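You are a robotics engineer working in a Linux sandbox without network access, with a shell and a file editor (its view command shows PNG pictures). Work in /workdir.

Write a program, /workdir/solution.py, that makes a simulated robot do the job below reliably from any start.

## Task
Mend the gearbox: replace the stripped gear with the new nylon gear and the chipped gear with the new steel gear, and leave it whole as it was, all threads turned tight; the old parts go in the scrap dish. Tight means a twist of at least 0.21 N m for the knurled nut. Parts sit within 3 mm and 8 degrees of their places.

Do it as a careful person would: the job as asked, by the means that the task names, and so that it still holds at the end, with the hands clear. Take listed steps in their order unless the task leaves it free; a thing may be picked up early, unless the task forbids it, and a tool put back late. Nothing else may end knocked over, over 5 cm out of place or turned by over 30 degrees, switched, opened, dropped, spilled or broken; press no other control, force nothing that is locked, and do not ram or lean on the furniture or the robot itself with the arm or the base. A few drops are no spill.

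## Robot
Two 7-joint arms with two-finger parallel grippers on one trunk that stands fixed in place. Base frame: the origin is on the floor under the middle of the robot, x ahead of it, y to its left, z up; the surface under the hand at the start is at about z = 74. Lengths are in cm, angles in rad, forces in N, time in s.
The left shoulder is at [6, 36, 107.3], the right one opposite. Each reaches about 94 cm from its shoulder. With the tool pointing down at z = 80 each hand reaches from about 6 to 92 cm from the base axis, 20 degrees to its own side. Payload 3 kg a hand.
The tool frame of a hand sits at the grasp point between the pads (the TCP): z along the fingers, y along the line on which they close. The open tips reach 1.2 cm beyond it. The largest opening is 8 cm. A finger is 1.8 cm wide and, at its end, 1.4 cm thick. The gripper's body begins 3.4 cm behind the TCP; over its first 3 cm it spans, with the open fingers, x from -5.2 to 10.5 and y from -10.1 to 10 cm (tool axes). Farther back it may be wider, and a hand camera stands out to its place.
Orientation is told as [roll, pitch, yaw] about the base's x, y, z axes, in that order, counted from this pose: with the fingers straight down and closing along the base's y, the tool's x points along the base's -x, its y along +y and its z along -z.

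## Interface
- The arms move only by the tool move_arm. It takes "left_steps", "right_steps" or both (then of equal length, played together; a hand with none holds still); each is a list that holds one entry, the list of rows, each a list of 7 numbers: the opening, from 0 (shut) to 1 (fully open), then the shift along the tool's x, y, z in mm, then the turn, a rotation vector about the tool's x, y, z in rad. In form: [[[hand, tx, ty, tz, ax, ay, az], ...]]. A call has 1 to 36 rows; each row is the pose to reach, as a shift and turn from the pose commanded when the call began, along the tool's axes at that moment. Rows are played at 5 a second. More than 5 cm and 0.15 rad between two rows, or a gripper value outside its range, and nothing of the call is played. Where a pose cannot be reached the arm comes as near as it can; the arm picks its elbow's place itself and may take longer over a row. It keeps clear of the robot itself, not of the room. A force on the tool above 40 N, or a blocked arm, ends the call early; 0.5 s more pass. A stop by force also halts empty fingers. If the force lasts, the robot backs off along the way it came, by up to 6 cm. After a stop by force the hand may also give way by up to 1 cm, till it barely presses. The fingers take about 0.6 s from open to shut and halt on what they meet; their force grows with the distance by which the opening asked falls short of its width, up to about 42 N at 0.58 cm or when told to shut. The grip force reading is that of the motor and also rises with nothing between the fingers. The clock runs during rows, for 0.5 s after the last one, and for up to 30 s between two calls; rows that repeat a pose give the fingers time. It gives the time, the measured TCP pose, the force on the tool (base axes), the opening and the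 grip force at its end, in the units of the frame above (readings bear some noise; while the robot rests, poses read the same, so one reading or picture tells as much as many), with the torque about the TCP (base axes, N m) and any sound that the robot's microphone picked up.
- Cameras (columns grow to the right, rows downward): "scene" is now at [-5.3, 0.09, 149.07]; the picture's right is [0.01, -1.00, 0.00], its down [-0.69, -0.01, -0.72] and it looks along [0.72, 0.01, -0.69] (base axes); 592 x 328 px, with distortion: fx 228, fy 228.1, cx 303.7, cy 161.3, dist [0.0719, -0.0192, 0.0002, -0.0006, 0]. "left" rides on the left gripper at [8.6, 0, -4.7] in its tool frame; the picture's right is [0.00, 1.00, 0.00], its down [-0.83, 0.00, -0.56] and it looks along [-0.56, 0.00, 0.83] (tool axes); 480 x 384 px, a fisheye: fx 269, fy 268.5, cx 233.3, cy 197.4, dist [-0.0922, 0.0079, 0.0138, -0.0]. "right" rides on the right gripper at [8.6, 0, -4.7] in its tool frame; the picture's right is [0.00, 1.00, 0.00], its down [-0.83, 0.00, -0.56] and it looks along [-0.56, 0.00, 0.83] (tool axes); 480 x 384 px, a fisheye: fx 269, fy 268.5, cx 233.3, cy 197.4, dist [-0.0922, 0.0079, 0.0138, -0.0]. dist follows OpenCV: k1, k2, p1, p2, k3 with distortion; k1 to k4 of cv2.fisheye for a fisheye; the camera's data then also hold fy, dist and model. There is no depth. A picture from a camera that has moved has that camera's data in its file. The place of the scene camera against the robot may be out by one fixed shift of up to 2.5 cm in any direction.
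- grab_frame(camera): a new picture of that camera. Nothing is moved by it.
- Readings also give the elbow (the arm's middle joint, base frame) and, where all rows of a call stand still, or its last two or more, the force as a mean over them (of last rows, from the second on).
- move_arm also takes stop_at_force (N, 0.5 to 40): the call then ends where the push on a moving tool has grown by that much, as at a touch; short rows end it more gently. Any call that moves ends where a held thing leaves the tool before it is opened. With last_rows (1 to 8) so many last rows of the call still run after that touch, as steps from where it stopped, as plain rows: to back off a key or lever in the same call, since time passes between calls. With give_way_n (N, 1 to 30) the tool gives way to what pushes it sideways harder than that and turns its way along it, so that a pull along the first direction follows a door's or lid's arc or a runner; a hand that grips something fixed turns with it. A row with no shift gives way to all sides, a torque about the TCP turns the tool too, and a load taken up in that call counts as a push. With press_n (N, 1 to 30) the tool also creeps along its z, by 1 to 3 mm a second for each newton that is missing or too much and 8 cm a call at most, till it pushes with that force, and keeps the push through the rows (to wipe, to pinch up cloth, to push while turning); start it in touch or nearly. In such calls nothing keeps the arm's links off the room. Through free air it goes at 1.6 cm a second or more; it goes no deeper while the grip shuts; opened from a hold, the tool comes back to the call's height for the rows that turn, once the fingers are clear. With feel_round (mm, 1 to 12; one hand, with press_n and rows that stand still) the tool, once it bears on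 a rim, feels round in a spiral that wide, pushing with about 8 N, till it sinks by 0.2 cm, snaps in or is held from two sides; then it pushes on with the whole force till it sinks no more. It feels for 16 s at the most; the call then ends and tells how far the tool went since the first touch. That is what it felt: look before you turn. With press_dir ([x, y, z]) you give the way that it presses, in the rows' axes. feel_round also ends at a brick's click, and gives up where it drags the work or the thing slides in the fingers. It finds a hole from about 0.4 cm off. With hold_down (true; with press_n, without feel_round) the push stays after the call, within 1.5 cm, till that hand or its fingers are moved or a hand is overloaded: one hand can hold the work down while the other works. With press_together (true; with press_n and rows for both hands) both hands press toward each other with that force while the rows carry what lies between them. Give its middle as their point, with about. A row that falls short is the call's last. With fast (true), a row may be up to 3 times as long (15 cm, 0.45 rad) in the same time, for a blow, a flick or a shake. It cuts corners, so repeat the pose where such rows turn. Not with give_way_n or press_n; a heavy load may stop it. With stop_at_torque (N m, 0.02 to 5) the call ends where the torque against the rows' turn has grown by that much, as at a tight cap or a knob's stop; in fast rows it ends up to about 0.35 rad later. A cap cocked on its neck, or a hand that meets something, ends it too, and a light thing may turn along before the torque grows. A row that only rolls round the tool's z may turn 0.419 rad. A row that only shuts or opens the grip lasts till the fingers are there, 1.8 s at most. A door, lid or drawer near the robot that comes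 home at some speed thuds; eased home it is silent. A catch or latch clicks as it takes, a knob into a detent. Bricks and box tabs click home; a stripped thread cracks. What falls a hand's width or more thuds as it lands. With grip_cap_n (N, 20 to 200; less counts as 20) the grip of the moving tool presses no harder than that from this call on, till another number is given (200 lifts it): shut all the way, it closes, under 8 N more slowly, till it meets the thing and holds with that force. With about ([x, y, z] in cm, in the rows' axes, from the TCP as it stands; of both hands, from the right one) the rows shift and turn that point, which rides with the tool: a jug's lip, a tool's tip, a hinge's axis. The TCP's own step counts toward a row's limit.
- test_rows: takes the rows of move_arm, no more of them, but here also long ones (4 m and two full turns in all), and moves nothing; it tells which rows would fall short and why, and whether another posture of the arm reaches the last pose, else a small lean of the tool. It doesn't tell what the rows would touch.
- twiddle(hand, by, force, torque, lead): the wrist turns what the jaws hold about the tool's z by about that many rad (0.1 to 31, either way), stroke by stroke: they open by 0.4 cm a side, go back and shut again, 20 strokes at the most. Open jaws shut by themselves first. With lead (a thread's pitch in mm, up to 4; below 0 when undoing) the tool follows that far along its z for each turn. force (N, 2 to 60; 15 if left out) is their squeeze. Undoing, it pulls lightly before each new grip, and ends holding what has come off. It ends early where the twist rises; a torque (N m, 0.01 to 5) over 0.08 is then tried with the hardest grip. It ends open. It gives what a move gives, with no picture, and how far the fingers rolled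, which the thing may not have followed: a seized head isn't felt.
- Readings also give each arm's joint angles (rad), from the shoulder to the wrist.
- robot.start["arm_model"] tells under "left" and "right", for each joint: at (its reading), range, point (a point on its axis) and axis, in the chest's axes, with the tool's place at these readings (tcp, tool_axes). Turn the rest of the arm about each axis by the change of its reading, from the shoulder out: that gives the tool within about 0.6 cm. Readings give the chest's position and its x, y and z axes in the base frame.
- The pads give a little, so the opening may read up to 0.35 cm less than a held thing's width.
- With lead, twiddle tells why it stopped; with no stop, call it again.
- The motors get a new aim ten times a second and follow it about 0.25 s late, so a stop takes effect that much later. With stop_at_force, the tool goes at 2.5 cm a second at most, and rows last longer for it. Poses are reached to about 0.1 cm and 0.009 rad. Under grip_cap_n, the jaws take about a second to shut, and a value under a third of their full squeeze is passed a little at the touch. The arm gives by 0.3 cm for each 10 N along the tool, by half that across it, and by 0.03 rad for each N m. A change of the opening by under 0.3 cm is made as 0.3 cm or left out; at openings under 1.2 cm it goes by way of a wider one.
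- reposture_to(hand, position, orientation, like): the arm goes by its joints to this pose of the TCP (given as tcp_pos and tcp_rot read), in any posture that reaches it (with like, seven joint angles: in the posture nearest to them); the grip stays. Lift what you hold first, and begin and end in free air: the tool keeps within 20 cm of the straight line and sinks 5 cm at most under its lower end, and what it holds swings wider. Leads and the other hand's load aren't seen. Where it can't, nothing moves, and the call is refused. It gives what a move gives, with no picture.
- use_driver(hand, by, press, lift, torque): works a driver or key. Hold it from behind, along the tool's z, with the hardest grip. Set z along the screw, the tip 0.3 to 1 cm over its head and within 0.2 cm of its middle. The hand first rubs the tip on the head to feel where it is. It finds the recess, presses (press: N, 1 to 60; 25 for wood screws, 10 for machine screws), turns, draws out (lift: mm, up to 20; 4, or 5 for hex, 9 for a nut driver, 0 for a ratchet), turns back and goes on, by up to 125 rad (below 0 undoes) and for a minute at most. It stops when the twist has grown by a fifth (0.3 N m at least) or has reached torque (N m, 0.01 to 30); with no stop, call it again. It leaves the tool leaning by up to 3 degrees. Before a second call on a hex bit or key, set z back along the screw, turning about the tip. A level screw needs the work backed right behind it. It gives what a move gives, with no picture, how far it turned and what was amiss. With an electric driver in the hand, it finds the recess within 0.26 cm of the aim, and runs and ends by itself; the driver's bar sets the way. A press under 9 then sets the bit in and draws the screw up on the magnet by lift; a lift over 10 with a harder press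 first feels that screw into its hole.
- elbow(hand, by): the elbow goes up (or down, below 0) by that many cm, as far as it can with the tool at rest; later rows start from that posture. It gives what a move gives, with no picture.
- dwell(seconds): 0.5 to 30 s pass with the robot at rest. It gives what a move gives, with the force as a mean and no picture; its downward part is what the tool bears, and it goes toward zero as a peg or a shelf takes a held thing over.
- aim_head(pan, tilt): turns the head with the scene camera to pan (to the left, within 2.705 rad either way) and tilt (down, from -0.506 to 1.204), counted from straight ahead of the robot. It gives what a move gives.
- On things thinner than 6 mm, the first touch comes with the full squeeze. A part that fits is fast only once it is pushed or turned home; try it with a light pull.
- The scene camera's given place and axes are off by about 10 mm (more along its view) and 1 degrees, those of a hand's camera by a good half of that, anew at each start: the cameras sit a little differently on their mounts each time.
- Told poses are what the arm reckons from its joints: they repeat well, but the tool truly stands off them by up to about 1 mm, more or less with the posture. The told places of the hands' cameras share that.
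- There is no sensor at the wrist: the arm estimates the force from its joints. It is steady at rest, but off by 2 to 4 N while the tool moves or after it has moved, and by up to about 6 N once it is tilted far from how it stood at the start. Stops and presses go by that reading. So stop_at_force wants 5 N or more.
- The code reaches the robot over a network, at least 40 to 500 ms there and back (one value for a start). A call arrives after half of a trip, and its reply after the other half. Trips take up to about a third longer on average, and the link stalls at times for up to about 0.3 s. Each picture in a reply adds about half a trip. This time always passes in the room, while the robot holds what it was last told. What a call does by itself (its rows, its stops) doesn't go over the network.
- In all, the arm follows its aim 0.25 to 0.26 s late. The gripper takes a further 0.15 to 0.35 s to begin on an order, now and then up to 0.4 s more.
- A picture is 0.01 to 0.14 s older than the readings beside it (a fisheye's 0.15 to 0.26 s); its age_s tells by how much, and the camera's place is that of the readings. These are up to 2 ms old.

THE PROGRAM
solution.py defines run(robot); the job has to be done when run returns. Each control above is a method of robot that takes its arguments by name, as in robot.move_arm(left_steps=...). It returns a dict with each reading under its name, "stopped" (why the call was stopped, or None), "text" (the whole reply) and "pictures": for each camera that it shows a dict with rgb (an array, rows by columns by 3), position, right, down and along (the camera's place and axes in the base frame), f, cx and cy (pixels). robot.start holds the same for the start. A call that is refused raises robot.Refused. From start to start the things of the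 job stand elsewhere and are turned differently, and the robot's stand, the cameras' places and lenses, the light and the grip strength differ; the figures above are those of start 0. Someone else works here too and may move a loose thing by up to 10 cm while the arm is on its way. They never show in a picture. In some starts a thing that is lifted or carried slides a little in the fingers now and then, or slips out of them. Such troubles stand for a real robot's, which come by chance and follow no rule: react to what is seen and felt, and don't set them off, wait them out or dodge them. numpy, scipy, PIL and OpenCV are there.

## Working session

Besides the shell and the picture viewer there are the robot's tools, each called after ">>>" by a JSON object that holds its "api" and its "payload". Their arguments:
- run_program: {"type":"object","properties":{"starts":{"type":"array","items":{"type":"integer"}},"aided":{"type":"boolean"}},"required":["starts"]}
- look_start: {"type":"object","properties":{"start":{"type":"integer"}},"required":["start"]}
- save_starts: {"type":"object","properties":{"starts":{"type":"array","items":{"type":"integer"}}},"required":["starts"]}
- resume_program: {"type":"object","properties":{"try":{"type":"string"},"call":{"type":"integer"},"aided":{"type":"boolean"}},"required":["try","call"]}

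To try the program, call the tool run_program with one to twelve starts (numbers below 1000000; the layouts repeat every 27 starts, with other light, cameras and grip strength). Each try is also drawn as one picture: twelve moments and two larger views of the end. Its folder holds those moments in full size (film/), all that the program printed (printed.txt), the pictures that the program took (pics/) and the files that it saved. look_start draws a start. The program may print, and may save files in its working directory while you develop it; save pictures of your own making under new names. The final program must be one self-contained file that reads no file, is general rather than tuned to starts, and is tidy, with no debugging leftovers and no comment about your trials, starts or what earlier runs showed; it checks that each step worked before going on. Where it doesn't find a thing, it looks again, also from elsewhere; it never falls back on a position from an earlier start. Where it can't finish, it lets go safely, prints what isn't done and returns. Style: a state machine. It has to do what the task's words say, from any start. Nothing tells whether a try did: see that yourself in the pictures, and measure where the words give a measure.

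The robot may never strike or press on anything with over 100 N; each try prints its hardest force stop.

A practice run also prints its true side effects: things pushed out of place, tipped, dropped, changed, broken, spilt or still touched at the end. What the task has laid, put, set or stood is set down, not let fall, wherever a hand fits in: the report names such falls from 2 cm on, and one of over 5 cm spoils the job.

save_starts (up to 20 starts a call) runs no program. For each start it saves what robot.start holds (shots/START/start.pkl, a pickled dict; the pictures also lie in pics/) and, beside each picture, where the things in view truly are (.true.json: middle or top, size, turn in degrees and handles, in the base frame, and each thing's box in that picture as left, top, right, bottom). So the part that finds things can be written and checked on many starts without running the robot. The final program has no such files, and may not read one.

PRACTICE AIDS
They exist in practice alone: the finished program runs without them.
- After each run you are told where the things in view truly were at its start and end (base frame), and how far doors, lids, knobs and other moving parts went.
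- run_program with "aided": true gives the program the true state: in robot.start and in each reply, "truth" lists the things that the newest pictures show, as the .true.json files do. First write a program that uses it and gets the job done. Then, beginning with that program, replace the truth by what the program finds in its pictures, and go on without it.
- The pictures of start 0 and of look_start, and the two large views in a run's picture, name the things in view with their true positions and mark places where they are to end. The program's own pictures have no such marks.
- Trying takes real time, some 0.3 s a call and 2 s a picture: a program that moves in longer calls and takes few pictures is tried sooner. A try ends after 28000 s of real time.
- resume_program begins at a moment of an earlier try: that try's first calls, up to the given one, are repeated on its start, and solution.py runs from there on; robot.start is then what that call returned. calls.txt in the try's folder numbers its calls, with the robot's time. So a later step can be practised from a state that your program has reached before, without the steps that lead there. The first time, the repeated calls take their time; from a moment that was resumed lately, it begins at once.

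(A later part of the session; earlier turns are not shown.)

```bash
cd /workdir && cat src/p5_job.py
```

```text
from p4_scene import *  #DEV

# ---------------------------------------------------------------- handling

EASY_STRETCH = 77.5
LOOK_HEIGHT = 10.0
FINGER_ROOM = 1.3
YAWS = np.arange(-24, 25) * math.pi / 36
# Far views: x, y (towards the hand's own side), z and yaw.
FAR_VIEWS = [(54, 22, 114, 0.0), (62, 4, 112, -0.4), (42, 26, 110, 0.3), (66, 26, 110, 0.0)]
# Views for calibrating a camera: height over the grip and turn off the bearing.
NEAR_VIEWS = [(13.0, 0.0), (9.0, 0.9), (9.0, -0.9), (4.5, 0.0)]
HELD_SPREAD = np.array([0.4, 0.1, 0.4, 0.01, 0.06, 0.0])


class Handler:
    """Looks at things, picks them up and puts them down, with whichever hand reaches."""

    def __init__(self, robot, scene):
        self.scene = scene
        self.hands = [Hand(robot, "left"), Hand(robot, "right")]

    # -- moving about

    def travel(self, hand, aim):
        """Go to a pose, passing low over what lies between."""
        way = [hand.pose] + steps_between(hand.pose, aim, 2.5)
        blocks, roofs = carried_blocks(hand), self.scene.roofs()
        lowest = TABLE + 3.0 - min(block.foot for block in blocks) if hand.load else TABLE + 14.5
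        heights = np.array([max(clear_height(blocks, pose, roofs, 4.0) + 1.5, lowest) for pose in way])
        heights[[0, -1]] = np.maximum(heights[[0, -1]], [hand.pose[2], aim[2]])
        rows = np.arange(len(way))
        heights = (heights - 1.5 * np.abs(rows[:, None] - rows)).max(1)
        hand.follow([raised(pose, z - pose[2]) for pose, z in zip(way, heights)] + [aim])
        if aim[2] > TABLE + 15.0:
            hand.straighten_elbow()

    def go_home(self, hand):
        if np.abs(hand.pose - hand.home).max() > 1.0:
            self.travel(hand, hand.home)

    def use(self, hand):
        """Get the other hand out of the way."""
        for other in self.hands:
            if other is not hand:
                self.go_home(other)
        return hand

    def nearest_hand(self, *poses):
        return min(self.hands, key=lambda hand: max(hand.stretch(pose) for pose in poses))

    def serves(self, hand, pose):
        return hand.stretch(pose) < EASY_STRETCH or hand is self.nearest_hand(pose)

    def viewpoint(self, hand, point, height, yaw):
        """A pose over a point, drawn back as far as reach and tall things ask."""
        pose = upright(*point[:2], point[2] + height, yaw)
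        back = upright(*(hand.shoulder[:2] * [1.0, 0.7] - pose[:2]), 0.0)
        back /= np.linalg.norm(back)
        views = [pose + back * k for k in np.arange(0.0, 30.0, 0.5)]
        return next((view for view in views if hand.can_reach(view) and self.scene.leeway(view) > -1.0), views[-1])

    # -- looking

    def survey(self, things):
        """Look over the table from one place after another till the things are found."""
        missing = list(things)
        for x, y, z, yaw in FAR_VIEWS:
            pictures = []
            for hand in self.hands:
                if not hand.load:
                    self.travel(self.use(hand), upright(x, y * hand.sign, z, yaw * hand.sign))
                    pictures.append(hand.picture())
            missing = [thing for thing in missing if not self.scene.spot(thing, pictures, WORK_CENTRE, WORK_RADIUS)]
            if not missing:
                for picture in pictures:
                    self.scene.map_table(picture)
                return
        raise Setback("can't find the " + " and the ".join(thing.name for thing in missing))

    def grip_point(self, thing):
        """The point of a thing over which a hand hovers to look at it."""
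        height = thing.hold if isinstance(thing, Part) else height_of(thing.shape)
        return raised(thing.pose, height)

    def clear_picture(self, hand):
        picture = hand.picture()
        if hand.load:
            self.measure_grip(hand, picture)
            picture.hide(hand.load.shape, hand.load.pose, border=5)
        return picture

    def look_at(self, hand, thing, yaw=None, height=LOOK_HEIGHT):
        """Find a thing's exact place from close above it; gives the picture."""
        yaw = hand.bearing(thing.pose) if yaw is None else yaw
        for _ in range(4):
            before = thing.pose
            self.travel(hand, self.viewpoint(hand, self.grip_point(thing), height, yaw))
            picture = self.clear_picture(hand)
            if not self.scene.track(thing, picture):
                self.look_round(hand, thing)
            elif not hand.load and not hand.calibrated_on & {thing, self.scene.case} and (
                    thing is self.scene.case or not hand.calibrated_on):
                self.calibrate_on(hand, thing)
            elif apart(before, thing.pose) < 1.5:
                return picture
            if not self.serves(hand, thing.pose) and thing is not self.scene.dish:
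                raise Setback(f"the {thing.name} has moved out of reach")
        raise Setback(f"can't get a steady look at the {thing.name}")

    def look_round(self, hand, thing):
        """Look for a thing that isn't where it was, first from higher up."""
        for forward, turn in ((5.0, 0.0), (0.0, 0.8), (0.0, -0.8)):
            point = upright(*thing.pose[:2], TABLE) + upright(forward, 0.0, 0.0)
            self.travel(hand, self.viewpoint(hand, point, 30.0, hand.bearing(point) + turn))
            if self.scene.spot(thing, [self.clear_picture(hand)], thing.pose, 22.0):
                return
        self.survey([thing])
        self.use(hand)

    def calibrate_on(self, hand, thing):
        """Learn how a camera sits on its mount by looking at a thing from several sides."""
        pictures = []
        for height, turn in NEAR_VIEWS:
            self.travel(hand, self.viewpoint(hand, self.grip_point(thing), height, hand.bearing(thing.pose) + turn))
            pictures.append(hand.picture())
        mount = hand.camera.mount
        pose = calibrate(thing.shape, thing.pose, pictures)
        if min(support(thing.shape, pose, picture) for picture in pictures) < LEAST_SUPPORT:
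            hand.camera.mount = mount
            return
        thing.rest_on(thing.base, upright(*pose[:2], thing.pose[2], pose[5]))
        hand.calibrated_on.add(thing)

    def measure_grip(self, hand, picture):
        """Find how the load sits between the fingers now."""
        part = hand.load
        spread = HELD_SPREAD + upright(0, 0, 0, 0.0 if is_round(part.shape) else 0.1)
        prior = compose(hand.pose, part.place)
        guess = best_shift(part.shape, prior, picture, 0.8, ways=turn_of(hand.pose).T[[0, 2]])
        pose = refine(part.shape, guess, [picture], spread, prior)
        if support(part.shape, pose, picture) > 9:
            part.rest_on(hand, pose)

    # -- choosing how and where

    def choose_yaw(self, hand, part, pose, base):
        """The yaw at which a hand best gets at a part that is, or is to be, at a pose."""
        scene = self.scene
        roofs = scene.roofs(but=[part])
        blocks = gripper_blocks(part.width + FINGER_ROOM)

        def cost(yaw):
            grasp = upright(*pose[:2], pose[2] + part.hold, yaw)
            if not hand.can_reach(grasp):
                return math.inf
            total = abs(yaw - hand.bearing(pose)) + 0.5 * max(0.0, 3.0 - scene.leeway(grasp))
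            across = abs(wrap(yaw - scene.case.pose[5]))
            if part is scene.cover:
                total += 3.0 * abs(math.cos(yaw - pose[5])) + 10.0 * (abs(
                    wrap(yaw + scene.case.pose[5] - pose[5] - hand.bearing(scene.case.pose))) > WRIST_RANGE - 0.1)
            elif base is scene.case and part is not scene.nut:
                # Only at these angles do the finger links and the palm pass the stud and the other gear.
                total += 100.0 * (abs(across - math.pi / 4) > 0.15 and across < 2.4)
            if base is not scene.case:
                total += sum(weight * (clear_height(blocks, grasp, roofs, margin) > grasp[2] - 0.3)
                             for margin, weight in ((0.0, 100.0), (0.5, 3.0), (1.5, 1.0)))
            return total

        yaw = min(hand.bearing(pose) + YAWS, key=cost)
        if cost(yaw) == math.inf:
            raise Setback(f"the {hand.side} hand can't reach the {part.name}'s place")
        return yaw

    def free_spot(self, part, hands, towards=None):
        """A place on the table for a part, near to it and in easy reach of the hands."""
        scene = self.scene
        block = part.shape.blocks[0]
        radius = math.hypot(block.half_x, block.half_y)
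        room = scene.room_on_table(but=[part]) - radius
        cost = apart(scene.grid, part.pose) + 8.0 * np.maximum(0.0, 9.0 - 0.6 * radius - room) + 1000.0 * (room < 1.5)
        if towards is not None:
            cost += apart(scene.grid, towards)
        for hand in self.hands:
            if hand in hands:
                stretch = apart(scene.grid, hand.shoulder)
                cost += 8.0 * (np.maximum(0.0, stretch - 68.0) + np.maximum(0.0, 38.0 - stretch))
            if hands != [hand]:
                cost += 8.0 * np.maximum(0.0, 30.0 - apart(scene.grid, hand.home))
        for other in scene.known(but=[part]):
            if other.base is None and other is not scene.dish:
                cost += 8.0 * np.maximum(0.0, 13.0 - apart(scene.grid, other.pose))
        centre = upright(*scene.grid.reshape(-1, 2)[cost.argmin()], TABLE, part.pose[5])
        return compose(centre, upright(-block.x, -block.y, 0.0))

    def dish_spot(self, hand, part):
        """A place on the dish's floor that is clear of its walls and of what lies in it."""
        dish = self.scene.dish
        grid = at_height(square_grid((0, 0), 8.0, 0.25).reshape(-1, 2), DISH_FLOOR)
        room = -plan_distance(DISH.blocks[0], grid) - 0.3
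        others = [other for other in self.scene.known(but=[part]) if other.base is dish]
        for other in others:
            room = np.minimum(room, apart(grid, other.place) - other.shape.blocks[0].radius)
        points = to_base(dish.pose, grid)
        merit = 10.0 * np.minimum(room - part.shape.blocks[0].radius, 1.1) - 0.05 * apart(points, hand.shoulder)
        if not others:
            merit += np.abs(grid[:, 1]) - np.abs(grid[:, 0])
        return upright(*points[merit.argmax()])

    # -- picking and placing

    def reach_for(self, hand, part):
        """Bring the open fingers round a part."""
        scene = self.scene
        landmark = scene.case if part.base is scene.case else part
        hand.opening = FULL_OPENING
        self.look_at(hand, landmark, self.choose_yaw(hand, part, part.pose, part.base))
        grasp = upright(*self.grip_point(part)[:3], self.choose_yaw(hand, part, part.pose, part.base))
        hand.opening = part.width + FINGER_ROOM
        self.travel(hand, raised(grasp, 4.0))
        hand.settle(raised(grasp, height_of(part.shape) - part.hold + 2.0))
        if hand.probe(grasp, force=8) > 0.35:
            raise Setback(f"something is in the way at the {part.name}")

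    def pick(self, hand, part):
        self.reach_for(hand, part)
        pose = part.pose
        hand.set_opening(0.0)
        if abs(hand.gap - part.width) > 0.4:
            hand.set_opening(part.width + FINGER_ROOM)
            raise Setback(f"the fingers missed the {part.name}")
        self.lift(hand, part, pose)

    def lift(self, hand, part, pose):
        """Draw a part that the fingers hold straight up, off its pin if it is on one."""
        rise = part.entry + TABLE - pose[2] + 0.5 if part.base is self.scene.case else 1.5
        hand.take(part, pose)
        part.place[1] = 0.0
        self.measure_grip(hand, hand.picture())
        if hand.probe(raised(hand.pose, max(rise, 1.5)), force=25) > 0.8:
            raise Setback(f"the {part.name} is stuck")

    def set_down(self, hand, pose, base):
        """Stand the load on the table or in the dish."""
        part = hand.load
        yaw = self.carrying_yaw(hand, pose, base)
        self.travel(hand, hand.pose_for(raised(pose, 3.0), yaw))
        self.measure_grip(hand, hand.picture())
        hand.settle(hand.pose_for(raised(pose, 0.8), yaw))
        hand.probe(hand.pose_for(raised(pose, -0.6), yaw), force=6)
        if part.pose[2] > pose[2] + 0.45:
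            raise Setback(f"something is in the way under the {part.name}")
        hand.release(base, upright(*part.pose[:2], pose[2], part.pose[5]), part.width + FINGER_ROOM)

    def carrying_yaw(self, hand, pose, base):
        if is_round(hand.load.shape):
            return self.choose_yaw(hand, hand.load, pose, base)
        bearing = hand.bearing(pose)
        return bearing + wrap(pose[5] - hand.load.place[5] - bearing)

    def thread_on(self, hand):
        """Slide the load down its pin; tells how far it stays above its seat."""
        part, case = hand.load, self.scene.case
        yaw = self.carrying_yaw(hand, compose(case.pose, part.seat), case)
        self.look_at(hand, case, yaw, height=STUD.top + 2.5 - part.place[2] - height_of(case.shape))
        seat = compose(case.pose, part.seat)
        yaw = self.carrying_yaw(hand, seat, case)
        self.travel(hand, hand.pose_for(raised(seat, STUD.top + 1.5 - part.seat[2]), yaw))
        hand.settle(hand.pose_for(raised(seat, part.entry + 0.6 - part.seat[2]), yaw))
        hand.feel_down()
        return part.pose[2] - seat[2]

    def fetch(self, part, base):
        """Pick a part up and give the hand that holds it, or pass it on over the table and give None."""
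        scene = self.scene
        goal = base.pose if base else part.pose
        hand = part.base if isinstance(part.base, Hand) else None
        if hand is None:
            able = [hand for hand in self.hands if self.serves(hand, part.pose) and self.serves(hand, goal)]
            hand = self.use(min(able or self.hands, key=lambda hand: max(
                hand.stretch(part.pose), hand.stretch(goal) * bool(able))))
            if able and base is scene.case:
                self.look_at(hand, base)
            self.pick(hand, part)
        if base is None or self.serves(hand, goal):
            return hand
        self.set_down(hand, self.free_spot(part, self.hands, goal), None)
        return None


# ---------------------------------------------------------------- the job

THREAD_PITCH = 1.25
TIGHT_TORQUE = 0.3
MOST_SETBACKS = 6


class State(Enum):
    SURVEY = auto()
    REMOVE_NUT = auto()
    REMOVE_COVER = auto()
    SCRAP_CHIPPED_GEAR = auto()
    SCRAP_STRIPPED_GEAR = auto()
    FIT_NYLON_GEAR = auto()
    FIT_STEEL_GEAR = auto()
    FIT_COVER = auto()
    START_NUT = auto()
    TIGHTEN_NUT = auto()
    INSPECT = auto()
    DONE = auto()


class Job:
    """The state machine. Each state's method does its step, checks it and gives the next state."""

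    def __init__(self, robot):
        self.scene = Scene()
        self.handler = Handler(robot, self.scene)

    def run(self):
        state, setbacks = State.SURVEY, Counter()
        while state is not State.DONE and setbacks[state] < MOST_SETBACKS:
            try:
                state = getattr(self, state.name.lower())()
            except Setback as setback:
                print(f"{state.name}: {setback}")
                setbacks[state] += 1
        self.finish()
        if state is State.DONE:
            print("The gearbox is mended.")
        else:
            print("Not done:", ", ".join(step.name for step in State if state.value <= step.value < State.DONE.value))

    def finish(self):
        """Set down whatever is held and take the hands clear."""
        for hand in self.handler.hands:
            for _ in range(3):
                try:
                    if hand.load:
                        self.park(hand)
                    self.handler.go_home(hand)
                    break
                except Setback as setback:
                    print(f"clearing up: {setback}")

    def park(self, hand):
        self.handler.set_down(hand, self.handler.free_spot(hand.load, [hand]), None)

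    def survey(self):
        scene = self.scene
        self.handler.survey([scene.case, scene.dish, scene.steel, scene.nylon])
        return State.REMOVE_NUT

    def remove_nut(self):
        scene, nut = self.scene, self.scene.nut
        if nut.base is scene.case:
            hand = self.handler.use(self.handler.nearest_hand(nut.pose))
            self.handler.reach_for(hand, nut)
            for _ in range(6):
                if "come off" in hand.twiddle(by=-20, force=30, lead=-THREAD_PITCH):
                    break
                self.recentre(hand)
            else:
                raise Setback("the nut doesn't come off")
            self.handler.lift(hand, nut, raised(hand.pose, -nut.hold))
        if isinstance(nut.base, Hand):
            self.park(nut.base)
        return State.REMOVE_COVER

    def recentre(self, hand):
        """Stand the open hand upright over the stud again after it has turned the nut."""
        hand.settle(upright(*self.scene.case.pose[:2], hand.pose[2], hand.pose[5]))

    def remove_cover(self):
        cover = self.scene.cover
        if cover.base is not None:
            self.park(self.handler.fetch(cover, None))
        return State.SCRAP_CHIPPED_GEAR

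    def scrap(self, gear):
        dish = self.scene.dish
        while gear.base is not dish:
            hand = self.handler.fetch(gear, dish)
            if hand:
                self.handler.look_at(hand, dish, height=14.0)
                self.handler.set_down(hand, self.handler.dish_spot(hand, gear), dish)

    def scrap_chipped_gear(self):
        self.scrap(self.scene.chipped)
        return State.SCRAP_STRIPPED_GEAR

    def scrap_stripped_gear(self):
        self.scrap(self.scene.stripped)
        return State.FIT_NYLON_GEAR

    def fit(self, part, slack=0.45):
        case = self.scene.case
        while part.base is not case:
            hand = self.handler.fetch(part, case)
            if hand:
                proud = self.handler.thread_on(hand)
                if proud > slack:
                    raise Setback(f"the {part.name} stopped {proud:.1f} cm above its seat")
                hand.release(case, compose(case.pose, part.seat), part.width + FINGER_ROOM)

    def fit_nylon_gear(self):
        self.fit(self.scene.nylon)
        return State.FIT_STEEL_GEAR

    def fit_steel_gear(self):
        self.fit(self.scene.steel)
        return State.FIT_COVER

    def fit_cover(self):
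        self.fit(self.scene.cover)
        return State.START_NUT

    def start_nut(self):
        self.fit(self.scene.nut, slack=1.05)
        return State.TIGHTEN_NUT

    def tighten_nut(self):
        nut = self.scene.nut
        hand = min(self.handler.hands, key=lambda hand: apart(hand.pose, nut.pose))
        for _ in range(6):
            if "torque asked" in hand.twiddle(by=20, force=20, lead=THREAD_PITCH, torque=TIGHT_TORQUE):
                return State.INSPECT
            self.recentre(hand)
        raise Setback("the nut doesn't get tight")

    def inspect(self):
        return State.DONE


def run(robot):
    Job(robot).run()
```

```bash
cd /workdir && cat src/devtail.py build.py dev.py; ls runs; nproc; free -g
```

```text
# ======== development hooks (not part of the final program)
import pickle as _pk, time as _time, functools as _ft, traceback as _tb
np.set_printoptions(precision=2, suppress=True, linewidth=200)
_LOG = open('log.txt', 'w', buffering=1)
_S = dict(n=0, depth=0, truth={}, clock=0, pic=0)
_NAMES = {'gear case': 'gear case', 'cover': 'gearbox cover'}
def _log(*a): print('  ' * _S['depth'], *a, file=_LOG)
def _true(thing):
    t = _S['truth'].get(_NAMES.get(thing.name, thing.name))
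    if not t or 'centre' not in t: return None
    y = np.radians(t['yaw']); R = np.array([[np.cos(y), -np.sin(y)], [np.sin(y), np.cos(y)]]); c = np.array(t['centre'][:2])
    if thing.name == 'gear case': c = c - R @ [-7.653, 0.79]
    if thing.name == 'cover': c = c - R @ [-1.9, 0.3]
    return np.r_[c, t['foot_top_z'][0], np.radians(t['tilt']), 0, y]
def _cmp(thing):
    if thing.place is None: return f'{thing.name} missing'
    q = thing.pose; t = _true(thing); s = f'{thing.name} on {getattr(thing.base, "name", getattr(thing.base, "side", None))} {q}'
    if t is not None:
        s += f' ERR {q[:3] - t[:3]} tilt {t[3]:.2f}' + ('' if is_round(thing.shape) else f' yaw {wrap(q[5] - t[5]):.3f}')
    return s
class _Proxy:
    def __init__(s, r): s._r = r; s.start = r.start; s.Refused = r.Refused
    def __getattr__(s, name):
        def f(**kw):
            try: res = getattr(s._r, name)(**kw)
            except s._r.Refused as e: _log('REFUSED', name, e); raise
            _S['n'] += 1; _S['clock'] = res.get('clock', _S['clock'])
            for t in res.get('truth') or []: _S['truth'][t['name']] = t
            if name == 'grab_frame': _S['last'] = res; return res
            h = kw.get('hand') or ('left' if 'left_steps' in kw else 'right')
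            extra = '|'.join(l for l in res['text'].split('\n') if not l.startswith(('left_', 'right_', 'left j', 'right j', 'chest', 'head', 'clock')))
            opts = {k: (len(v[0]) if k.endswith('steps') else v) for k, v in kw.items() if k != 'hand'}
            if h + '_tcp_pos' in res:
                _log(f"#{_S['n']} {res['clock']}", name[:4], opts, res[h + '_tcp_pos'], res[h + '_tcp_rot'], 'F', res[h + '_ft_force'], 'Tz', res[h + '_ft_torque'][2], 'g', res[h + '_finger_gap'], res[h + '_finger_force'], 'E', [round(x) for x in res[h + '_elbow']], extra[:330])
            else: _log(name, extra[:300])
            return res
        return f
def _wrap(cls, name, show=True):
    orig = getattr(cls, name)
    @_ft.wraps(orig)
    def f(self, *a, **k):
        args = [getattr(x, 'name', getattr(x, 'side', x)) for x in a if not isinstance(x, (Picture, list))]
        if show: _log('>', name, *args); _S['depth'] += 1
        try: out = orig(self, *a, **k)
        finally: _S['depth'] -= show
        things = [x for x in a if isinstance(x, Thing)] or [x.load for x in a if isinstance(x, Hand) and x.load and name == 'measure_grip']
        if name in ('spot', 'track', 'calibrate_on', 'measure_grip'):
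            pics = [x for x in a if isinstance(x, Picture)] or next((x for x in a if isinstance(x, list)), [])
            for t in things:
                _log('=', name, out, _cmp(t), 'sup', [round(support(t.shape, t.pose, p), 2) for p in pics if t.place is not None], t.place if name == 'measure_grip' else a[0].camera.mount * [1, 1, 1, 100, 100, 100] if name == 'calibrate_on' else '')
        elif out is not None and not isinstance(out, Picture): _log('=', name, getattr(out, 'side', out))
        return out
    setattr(cls, name, f)
for _n in ('spot', 'track'): _wrap(Scene, _n, False)
for _n in ('measure_grip', 'choose_yaw', 'free_spot', 'dish_spot'): _wrap(Handler, _n, False)
for _n in ('survey', 'look_at', 'look_round', 'calibrate_on', 'pick', 'reach_for', 'lift', 'set_down', 'thread_on'):
    if hasattr(Handler, _n): _wrap(Handler, _n)
for _s in State:
    if hasattr(Job, _s.name.lower()): _wrap(Job, _s.name.lower())
_pic = Hand.picture
def _picture(self):
    p = _pic(self); _S['pic'] += 1
    d = dict(p.lens); d.update(tool=p.tool, gap=self.gap, mount=self.camera.mount, tint=self.camera.table_tint, truth=_S['last'].get('truth'), load=self.load and (self.load.name, self.load.place))
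    _pk.dump(d, open(f"v{_S['pic']:03d}.pkl", 'wb')); _log(f"#{_S['n']} picture v{_S['pic']:03d}", self.side)
    return p
Hand.picture = _picture
_init = Setback.__init__
def _setback(self, msg): _log('SETBACK', msg); Exception.__init__(self, msg)
Setback.__init__ = _setback
_run = run
def run(robot):
    try: _run(_Proxy(robot))
    except Exception:
        _log(_tb.format_exc()); raise
import sys,glob,re
parts=[''.join(l for l in open(f) if '#DEV' not in l).strip('\n') for f in sorted(glob.glob('/workdir/src/p*.py'))]
text='\n\n\n'.join(parts)+'\n'
if 'dev' in sys.argv: text+=open('/workdir/src/devtail.py').read()
for f in sys.argv[2:]: text+=open(f).read()
open('/workdir/solution.py','w').write(text)
compile(text,'solution.py','exec'); print(len(text.split('\n')),'lines')
import sys; sys.path.insert(0,'/workdir/src')
from p2_vision import *
import pickle,glob,os,time
np.set_printoptions(precision=3,suppress=True,linewidth=190)
def load(f,cam):
    p=pickle.load(open(f,'rb'))
    tool=p['tool'] if 'tool' in p else np.r_[p['tcp'],Rotation.from_matrix(p['R']@FINGERS_DOWN).as_euler('xyz')]
    if cam is None:
        cam=Camera(); cam.mount=p['mount']; cam.table_tint=p['tint']
    return Picture(p,cam,tool,p['gap'])
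def draw(v,shape,q,sc=2,pad=25,crop=True):
    im=v.lens['rgb'][:,:,::-1]*(0.6+0.4*v.valid[...,None]); im=cv2.resize(im.astype(np.uint8),None,fx=sc,fy=sc,interpolation=cv2.INTER_CUBIC)
    e=visible_edges(shape,q,v); U=(e.pixels+.5)*sc-.5
    for x in U: cv2.circle(im,(int(round(x[0])),int(round(x[1]))),1,(0,255,0),-1)
    if crop and len(U):
        a=np.maximum(U.min(0)-pad,0).astype(int); b=(U.max(0)+pad).astype(int); im=im[a[1]:b[1],a[0]:b[0]]
    return np.ascontiguousarray(im[::-1,::-1])
def tile(ims,n,out='/tmp/c.png'):
    H=max(i.shape[0] for i in ims);W=max(i.shape[1] for i in ims)
    ims=[cv2.copyMakeBorder(np.ascontiguousarray(i),0,H-i.shape[0],0,W-i.shape[1],0) for i in ims]
    while len(ims)%n: ims.append(ims[0]*0)
    cv2.imwrite(out,np.vstack([np.hstack(ims[i:i+n]) for i in range(0,len(ims),n)]))
def casepose(t):
    y=np.radians(t['yaw']); c=np.array(t['centre'][:2]); R=np.array([[np.cos(y),-np.sin(y)],[np.sin(y),np.cos(y)]])
    return upright(*(c-R@[-7.653,0.79]),74,y)
def tr(f,name):
    p=pickle.load(open(f,'rb'))
    return {t['name']:t for t in p['truth']}.get(name)
002_start1
004_start7
005_start7
006_start7
007_start7
008_start7
009_start7
010_start7
011_start7
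012_start7
013_start7
014_start7
015_start0
015_start13
015_start15
015_start20
015_start24
015_start26
015_start4
015_start5
015_start6
015_start8
016_start7
017_start0
017_start13
017_start5
017_start7
018_start7
2
               total        used        free      shared  buff/cache   available
Mem:               3           0           3           0           0           3
Swap:              0           0           0
```

```bash
cd /workdir && python3 build.py dev
```

```text
1284 lines
```

>>> {"api": "run_program", "payload": {"starts": [7,0,5,13], "aided": true}}

```text
start 7: the program ran to its end; ended at 672 s after 173 calls; force stops 0; side effects: none; picture: runs/019_start7/film.png
truly, at the start (base frame, cm): gear case middle [56.1, -1.0, 79.6], turned -124.0 degrees; nylon gear middle [65.2, 21.7, 75.9], turned -61.0 degrees; steel gear middle [54.3, 30.0, 75.4], turned -102.0 degrees; gearbox cover middle [52.5, -5.5, 81.2], turned -124.0 degrees; knurled nut middle [51.2, -6.9, 84.7], turned -124.0 degrees; scrap top [63.0, -28.0, 74.4], turned -90.0 degrees; scrap dish middle [63.0, -28.0, 75.1], turned -90.0 degrees; leaflet middle [92.5, 1.2, 87.3], turned -99.0 degrees
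truly, at the end (base frame, cm): gear case middle [56.0, -1.1, 79.6], turned -125.0 degrees; nylon gear middle [53.6, -3.2, 78.9], turned -90.0 degrees; steel gear middle [51.0, -6.9, 80.1], turned -170.0 degrees; gearbox cover middle [52.3, -5.5, 81.2], turned -125.0 degrees; knurled nut middle [51.0, -6.9, 84.7], turned -149.0 degrees; stripped gear middle [66.3, -30.2, 76.3], turned -154.0 degrees; chipped gear middle [59.8, -28.0, 75.8], turned -149.0 degrees; scrap top [63.0, -28.0, 74.4], turned -90.0 degrees; scrap dish middle [63.0, -28.0, 75.1], turned -90.0 degrees
The gearbox is mended.

start 0: the program ran to its end; ended at 1276 s after 267 calls; force stops 0; side effects: none; picture: runs/019_start0/film.png
truly, at the start (base frame, cm): gear case middle [76.2, 20.3, 79.6], turned -73.0 degrees; nylon gear middle [61.9, 13.2, 75.9], turned -80.0 degrees; steel gear middle [70.5, 39.1, 75.4], turned -95.0 degrees; gearbox cover middle [77.5, 14.6, 81.2], turned -73.0 degrees; knurled nut middle [77.8, 12.7, 84.7], turned -73.0 degrees; scrap top [68.0, -23.0, 74.4], turned -90.0 degrees; scrap dish middle [68.0, -23.0, 75.1], turned -90.0 degrees
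truly, at the end (base frame, cm): gear case middle [76.5, 21.7, 79.6], turned -69.0 degrees; gearbox cover middle [78.1, 16.2, 81.2], turned -69.0 degrees; knurled nut middle [78.4, 14.3, 84.7], turned 143.0 degrees; stripped gear middle [71.5, -25.6, 76.3], turned -124.0 degrees; chipped gear middle [65.0, -22.8, 75.8], turned -120.0 degrees; scrap top [68.0, -23.0, 74.4], turned -90.0 degrees; scrap dish middle [68.0, -23.0, 75.1], turned -90.0 degrees
REMOVE_NUT: the nut doesn't come off
REMOVE_NUT: the nut doesn't come off
SCRAP_STRIPPED_GEAR: the stripped gear slipped out of the fingers
The gearbox is mended.

start 5: the program ran to its end; ended at 1144 s after 241 calls; force stops 1, the hardest at 40 N; side effects: none; picture: runs/019_start5/film.png
truly, at the start (base frame, cm): gear case middle [75.1, -7.2, 79.6], turned -48.0 degrees; nylon gear middle [74.7, 13.2, 75.9], turned -107.0 degrees; steel gear middle [70.1, 26.3, 75.4], turned -79.0 degrees; gearbox cover middle [78.6, -11.8, 81.2], turned -48.0 degrees; knurled nut middle [79.7, -13.4, 84.7], turned -48.0 degrees; scrap top [73.0, -33.0, 74.4], turned -90.0 degrees; scrap dish middle [73.0, -33.0, 75.1], turned -90.0 degrees
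truly, at the end (base frame, cm): gear case middle [75.1, -7.6, 79.6], turned -50.0 degrees; steel gear middle [79.4, -14.0, 80.1], turned -137.0 degrees; gearbox cover middle [78.3, -12.3, 81.2], turned -50.0 degrees; knurled nut middle [79.3, -14.0, 84.7], turned 137.0 degrees; stripped gear middle [76.0, -35.2, 76.3], turned -50.0 degrees; chipped gear middle [69.7, -33.0, 75.8], turned -45.0 degrees; scrap top [73.0, -33.0, 74.4], turned -90.0 degrees
REMOVE_NUT: the nut doesn't come off
FIT_NYLON_GEAR: the fingers missed the nylon gear
The gearbox is mended.

start 13: the program ran to its end; ended at 21 s after 7 calls; force stops 0; side effects: none; picture: runs/019_start13/film.png
truly, at the start (base frame, cm): gear case middle [74.3, 5.9, 79.6], turned -62.0 degrees; nylon gear middle [55.6, 31.7, 75.9], turned -111.0 degrees; steel gear middle [79.5, 36.6, 75.4], turned -101.0 degrees; gearbox cover middle [76.5, 0.6, 81.2], turned -62.0 degrees; knurled nut middle [77.2, -1.2, 84.7], turned -62.0 degrees; scrap top [68.0, -18.0, 74.4], turned -90.0 degrees; scrap dish middle [68.0, -18.0, 75.1], turned -90.0 degrees
truly, at the end (base frame, cm): gear case middle [74.3, 5.9, 79.6], turned -62.0 degrees; nylon gear middle [55.6, 31.7, 75.9], turned -111.0 degrees; steel gear middle [79.5, 36.6, 75.4], turned -101.0 degrees; gearbox cover middle [76.5, 0.6, 81.2], turned -62.0 degrees; knurled nut middle [77.2, -1.2, 84.7], turned -62.0 degrees; scrap top [68.0, -18.0, 74.4], turned -90.0 degrees
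REMOVE_NUT: the right hand can't reach the knurled nut's place
REMOVE_NUT: the right hand can't reach the knurled nut's place
REMOVE_NUT: the right hand can't reach the knurled nut's place
REMOVE_NUT: the right hand can't reach the knurled nut's place
REMOVE_NUT: the right hand can't reach the knurled nut's place
REMOVE_NUT: the right hand can't reach the knurled nut's place
Not done: REMOVE_NUT, REMOVE_COVER, SCRAP_CHIPPED_GEAR, SCRAP_STRIPPED_GEAR, FIT_NYLON_GEAR, FIT_STEEL_GEAR, FIT_COVER, START_NUT, TIGHTEN_NUT, INSPECT
```

View /workdir/runs/019_start7/film.png

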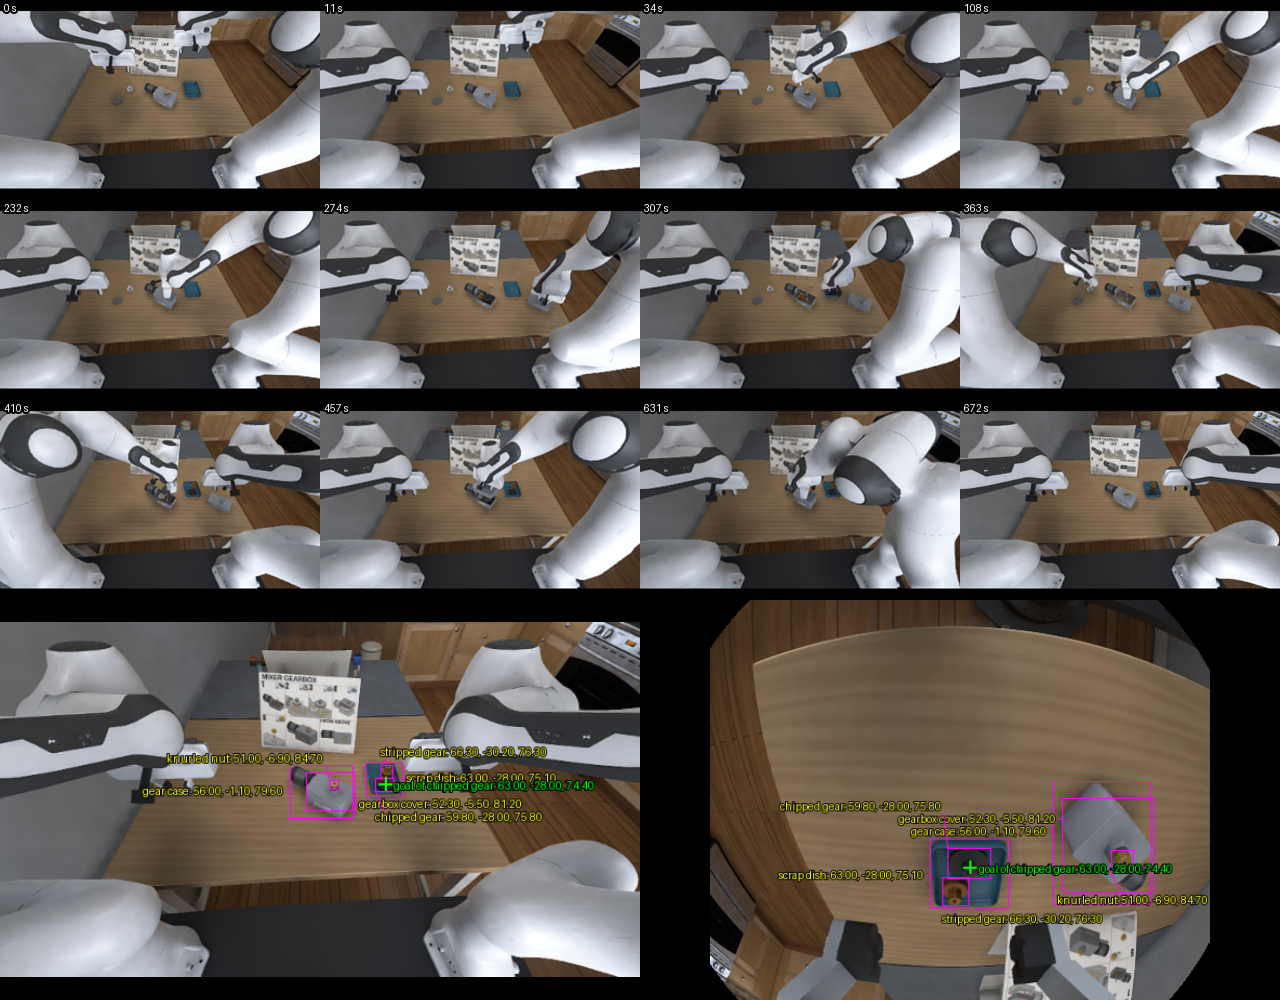

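```bash
cd /workdir; grep -v "move {'[a-z_]*': [0-9]*} " runs/019_start0/log.txt | cut -c1-330 | head -120
```

```text
 > survey
   > survey
     #3 picture v001 left
     #6 picture v002 right
     = spot True gear case on None [78.41 12.81 74.    0.    0.   -1.27] ERR [0.73 0.06 0.  ] tilt 0.00 yaw -0.000 sup [0.58, 0.52] 
     = spot True scrap dish on None [ 68.97 -22.91  74.     0.     0.    -1.58] ERR [0.97 0.09 0.  ] tilt 0.00 yaw -0.013 sup [0.72, 0.74] 
     = spot True steel gear on None [70.46 39.19 74.    0.    0.    0.  ] ERR [-0.04  0.09  0.  ] tilt 0.00 sup [0.43, 0.34] 
     = spot True nylon gear on None [62.08 12.8  74.    0.    0.    0.  ] ERR [ 0.18 -0.4   0.  ] tilt 0.00 sup [0.85, 0.38] 
 = survey State.REMOVE_NUT
 > remove_nut
   > reach_for left knurled nut
     = choose_yaw -0.3099072336930921
     > look_at left gear case -0.3099072336930921
       #9 picture v003 left
       = track True gear case on None [77.4  12.59 74.    0.    0.   -1.26] ERR [-0.28 -0.16  0.  ] tilt 0.00 yaw 0.010 sup [0.19] 
       > calibrate_on left gear case
         #11 picture v004 left
         #13 picture v005 left
         #15 picture v006 left
         #17 picture v007 left
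       = calibrate_on None gear case on None [77.79 12.79 74.    0.    0.   -1.26] ERR [0.11 0.04 0.  ] tilt 0.00 yaw 0.009 sup [] [ 0.4  -0.4   1.17  0.02 -0.49  0.1 ]
       #19 picture v008 left
       = track True gear case on None [77.81 12.81 74.    0.    0.   -1.27] ERR [0.13 0.05 0.  ] tilt 0.00 yaw 0.007 sup [0.82] 
     = choose_yaw -0.31240932593313236
     #24 49.6 move {'left_steps': 9, 'stop_at_force': 8} [77.9, 12.81, 85.33] [0.001, -0.005, -0.312] F [2.3, -1.1, 1.8] Tz 0.32 g 4.2 0.1 E [35, 28, 120] 
   #25 117.0 twid {'by': -20, 'force': 30, 'lead': -1.25} [77.75, 12.71, 85.65] [0.015, -0.005, 1.602] F [1.5, -1.8, -0.5] Tz 0.06 g 4.54 0.0 E [34, 24, 120] fingers rolled: -14.486|strokes: 6
   #27 182.0 twid {'by': -20, 'force': 30, 'lead': -1.25} [77.7, 12.71, 85.91] [0.002, 0.011, 1.606] F [1.2, -1.7, -1.7] Tz 0.13 g 4.52 0.0 E [34, 24, 120] fingers rolled: -12.566|strokes: 5
   #29 246.8 twid {'by': -20, 'force': 30, 'lead': -1.25} [77.67, 12.65, 86.12] [0.007, -0.002, 1.608] F [0.4, -1.1, -1.0] Tz 0.13 g 4.52 0.0 E [34, 24, 120] fingers rolled: -12.566|strokes: 5
   #31 322.0 twid {'by': -20, 'force': 30, 'lead': -1.25} [77.66, 12.68, 86.43] [0.002, -0.007, 1.564] F [0.6, -0.5, -0.3] Tz -0.02 g 4.49 0.1 E [33, 24, 120] fingers rolled: -12.584|strokes: 6
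   #33 395.6 twid {'by': -20, 'force': 30, 'lead': -1.25} [77.63, 12.73, 86.82] [0.0, 0.003, 1.534] F [2.3, 0.2, -1.8] Tz 0.22 g 4.47 0.1 E [33, 24, 121] fingers rolled: -12.584|strokes: 6
   #35 467.0 twid {'by': -20, 'force': 30, 'lead': -1.25} [77.52, 12.53, 87.14] [0.0, 0.002, 1.519] F [1.2, 0.2, 0.0] Tz 0.19 g 4.44 0.2 E [33, 24, 121] fingers rolled: -12.584|strokes: 6
   SETBACK the nut doesn't come off
 > remove_nut
   > reach_for left knurled nut
     = choose_yaw -0.31240932593313236
     > look_at left gear case -0.31240932593313236
       #40 picture v009 left
       = spot True gear case on None [77.62 12.6  74.    0.    0.   -1.28] ERR [0.17 0.07 0.  ] tilt 0.00 yaw 0.010 sup [0.61] 
       = track True gear case on None [77.62 12.6  74.    0.    0.   -1.28] ERR [0.17 0.07 0.  ] tilt 0.00 yaw 0.010 sup [0.61] 
     = choose_yaw -0.31580022096371885
     #44 482.1 move {'left_steps': 9, 'stop_at_force': 8} [77.61, 12.64, 85.21] [-0.003, -0.002, -0.311] F [1.6, 1.1, 0.8] Tz 0.34 g 4.2 0.1 E [35, 28, 120] 
   #45 495.9 twid {'by': -20, 'force': 30, 'lead': -1.25} [77.51, 12.54, 85.24] [0.0, 0.002, 0.036] F [0.5, -1.1, -0.4] Tz 0.06 g 4.67 0.1 E [34, 27, 120] fingers rolled: -0.367|strokes: 2|stopped: it turns too hard, or the strokes slip, at about 1.02 N m
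   #47 536.5 twid {'by': -20, 'force': 30, 'lead': -1.25} [77.36, 12.34, 85.31] [0.003, 0.007, 0.742] F [1.7, 0.4, 0.5] Tz 0.24 g 0.0 30.7 E [34, 25, 120] fingers rolled: -3.84|strokes: 3|stopped: the grip shut on nothing
   #51 542.0 twid {'by': -20, 'force': 30, 'lead': -1.25} [77.4, 12.51, 85.38] [0.005, 0.0, 0.746] F [0.5, 0.1, 0.9] Tz 0.15 g 0.0 30.4 E [34, 25, 120] fingers rolled: 0.0|strokes: 0|stopped: the jaws are shut, and hold nothing
   #55 547.4 twid {'by': -20, 'force': 30, 'lead': -1.25} [77.39, 12.55, 85.49] [-0.007, 0.0, 0.745] F [0.9, -0.4, -0.3] Tz 0.11 g 0.0 30.3 E [34, 26, 121] fingers rolled: 0.0|strokes: 0|stopped: the jaws are shut, and hold nothing
   #59 552.9 twid {'by': -20, 'force': 30, 'lead': -1.25} [77.41, 12.52, 85.54] [-0.004, 0.002, 0.745] F [0.4, -1.8, -0.4] Tz 0.08 g 0.0 30.6 E [34, 25, 121] fingers rolled: 0.0|strokes: 0|stopped: the jaws are shut, and hold nothing
   #63 558.4 twid {'by': -20, 'force': 30, 'lead': -1.25} [77.43, 12.46, 85.59] [-0.005, -0.005, 0.742] F [-0.4, -2.0, -1.8] Tz 0.09 g 0.0 30.9 E [34, 25, 121] fingers rolled: 0.0|strokes: 0|stopped: the jaws are shut, and hold nothing
   SETBACK the nut doesn't come off
 > remove_nut
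   > reach_for left knurled nut
     = choose_yaw -0.31580022096371885
     > look_at left gear case -0.31580022096371885
       #68 picture v010 left
       = spot True gear case on None [78.96 14.56 74.    0.    0.   -1.17] ERR [-0.    0.11  0.  ] tilt 0.00 yaw -0.002 sup [0.61] 
       = track True gear case on None [78.96 14.56 74.    0.    0.   -1.17] ERR [-0.    0.11  0.  ] tilt 0.00 yaw -0.002 sup [0.61] 
       #70 picture v011 left
       = spot True gear case on None [78.98 14.52 74.    0.    0.   -1.17] ERR [0.02 0.07 0.  ] tilt 0.00 yaw -0.003 sup [0.59] 
       = track True gear case on None [78.98 14.52 74.    0.    0.   -1.17] ERR [0.02 0.07 0.  ] tilt 0.00 yaw -0.003 sup [0.59] 
     = choose_yaw -0.2862555902221011
     #73 573.4 move {'left_steps': 8, 'stop_at_force': 8} [78.98, 14.52, 85.34] [0.002, -0.002, -0.281] F [1.1, -0.4, -0.3] Tz 0.18 g 4.18 0.0 E [35, 28, 119] 
   #74 605.9 twid {'by': -20, 'force': 30, 'lead': -1.25} [78.81, 14.47, 85.88] [0.002, -0.007, 1.761] F [0.7, 0.6, -0.4] Tz 0.08 g 2.99 25.1 E [34, 24, 119] fingers rolled: -5.079|strokes: 5|stopped: it has come off its thread and is still held
   > lift left knurled nut [78.81 14.47 84.38  0.   -0.01  1.76]
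     #75 picture v012 left
     = measure_grip None knurled nut on left [78.81 14.47 84.38  0.   -0.01  1.76] ERR [ 0.01 -0.03 -0.62] tilt 0.00 sup [0.16] [-0.01  0.   -1.5  -0.    0.    0.  ]
     #76 608.0 move {'left_steps': 5, 'stop_at_force': 25} [78.83, 14.38, 87.45] [0.001, -0.007, 1.759] F [2.0, 0.7, -0.7] Tz 0.04 g 2.99 41.7 E [34, 24, 120] 
   = free_spot [62.   26.   74.    0.    0.    1.76]
   > set_down left [62.   26.   74.    0.    0.    1.76] None
     = choose_yaw -0.1767088560700366
     #78 picture v013 left
     = measure_grip None knurled nut on left [61.96 26.01 77.02  0.    0.   -0.17] ERR [ 0.06  0.01 -0.58] tilt 0.02 sup [0.1] [-0.01  0.   -1.5  -0.    0.    0.  ]
     #80 616.2 move {'left_steps': 5, 'stop_at_force': 6} [62.01, 25.97, 75.25] [-0.005, 0.004, -0.175] F [2.2, 0.5, 0.0] Tz 0.18 g 2.99 41.9 E [31, 32, 128] stopped in row 5 (left hand): the force on the tool changed by as much as was asked; the commanded pose now lies on the row's line, as far along as the tool got
 = remove_nut State.REMOVE_COVER
 > remove_cover
   > pick left cover
     > reach_for left cover
       = choose_yaw 0.41187611057563067
       > look_at left gear case 0.41187611057563067
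         #83 picture v014 left
         = track True gear case on None [78.96 14.52 74.    0.    0.   -1.17] ERR [-0.    0.07  0.  ] tilt 0.00 yaw -0.003 sup [0.7] 
       = choose_yaw 0.41182384311432574
       #86 628.3 move {'left_steps': 8, 'stop_at_force': 8} [78.91, 14.49, 83.42] [-0.002, 0.002, 0.412] F [1.7, 0.3, -1.3] Tz 0.29 g 4.9 0.1 E [35, 27, 118] 
     > lift left cover [78.96 14.52 78.6   0.    0.   -1.17]
       #88 picture v015 left
       = measure_grip None cover on left [78.97 14.49 78.6   0.    0.   -1.17] ERR [ 0.11 -0.05 -0.  ] tilt 0.00 yaw -0.003 sup [0.43] [ 0.06  0.   -4.94  0.    0.   -1.58]
       #89 636.2 move {'left_steps': 24, 'stop_at_force': 25} [78.98, 14.53, 90.42] [-0.003, 0.002, 0.412] F [0.2, 0.2, -4.4] Tz 0.06 g 3.59 42.1 E [34, 27, 122] 
   = free_spot [62.46 -3.87 74.    0.    0.   -1.17]
   > set_down left [62.46 -3.87 74.    0.    0.   -1.17] None
     #91 picture v016 left
     = measure_grip None cover on left [62.37 -3.79 77.    0.    0.   -1.17] ERR [ 0.11 -0.02  0.  ] tilt 0.00 yaw -0.003 sup [0.63] [ 0.06  0.   -4.94  0.    0.   -1.58]
     #94 644.0 move {'left_steps': 5, 'stop_at_force': 6} [62.43, -3.86, 78.92] [0.0, 0.0, 0.412] F [1.4, 0.0, -2.8] Tz 0.15 g 3.59 42.3 E [30, 20, 123] stopped in row 5 (left hand): the force on the tool changed by as much as was asked; the commanded pose now lies on the row's line, as far along as the tool got
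 = remove_cover State.SCRAP_CHIPPED_GEAR
 > scrap_chipped_gear
   > pick left chipped gear
     > reach_for left chipped gear
       = choose_yaw -0.28630785768340605
       > look_at left gear case -0.28630785768340605
         #97 picture v017 left
         = track True gear case on None [78.91 14.49 74.    0.    0.   -1.17] ERR [-0.05  0.04  0.  ] tilt 0.00 yaw -0.003 sup [0.89] 
       = choose_yaw -0.28690006286474573
       #102 657.8 move {'left_steps': 6, 'stop_at_force': 8} [78.9, 14.44, 81.99] [0.002, 0.0, -0.286] F [1.5, -0.9, -0.6] Tz 0.22 g 3.43 0.0 E [36, 28, 118] 
     > lift left chipped gear [78.91 14.49 78.7   0.    0.   -1.17]
       #104 picture v018 left
       = measure_grip None chipped gear on left [78.88 14.37 78.7   0.    0.   -1.17] ERR [-0.02 -0.03  0.  ] tilt 0.00 sup [0.22] [-0.    0.   -3.31  0.    0.01 -0.88]
       #105 665.5 move {'left_steps': 23, 'stop_at_force': 25} [78.93, 14.41, 88.85] [-0.005, -0.002, -0.293] F [1.6, 0.1, -1.9] Tz -0.02 g 2.11 42.0 E [35, 29, 121] 
   = free_spot [45.   -2.   74.    0.    0.   -1.17]
   > set_down left [45.   -2.   74.    0.    0.   -1.17] None
     = choose_yaw -0.7724118804772758
     #107 picture v019 left
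     = measure_grip None chipped gear on left [44.99 -2.03 77.    0.   -0.   -1.65] ERR [-0.01 -0.03  0.1 ] tilt 0.00 sup [0.42] [-0.    0.   -3.31  0.    0.01 -0.88]
     #109 673.4 move {'left_steps': 5, 'stop_at_force': 6} [45.09, -2.05, 77.34] [-0.005, -0.003, -0.777] F [0.9, -1.6, -1.5] Tz 0.17 g 2.11 42.3 E [25, 22, 130] stopped in row 5 (left hand): the force on the tool changed by as much as was asked; the commanded pose now lies on the row's line, as far along as the tool got
   > pick right chipped gear
     > reach_for right chipped gear
       = choose_yaw 0.7149905731960654
       > look_at right chipped gear 0.7149905731960654
         #113 picture v020 right
         = track True chipped gear on None [45.09 -1.97 74.    0.    0.   -1.66] ERR [-0.01  0.03  0.  ] tilt 0.00 sup [0.61] 
         > calibrate_on right chipped gear
           #115 picture v021 right
           #117 picture v022 right
           #119 picture v023 right
```

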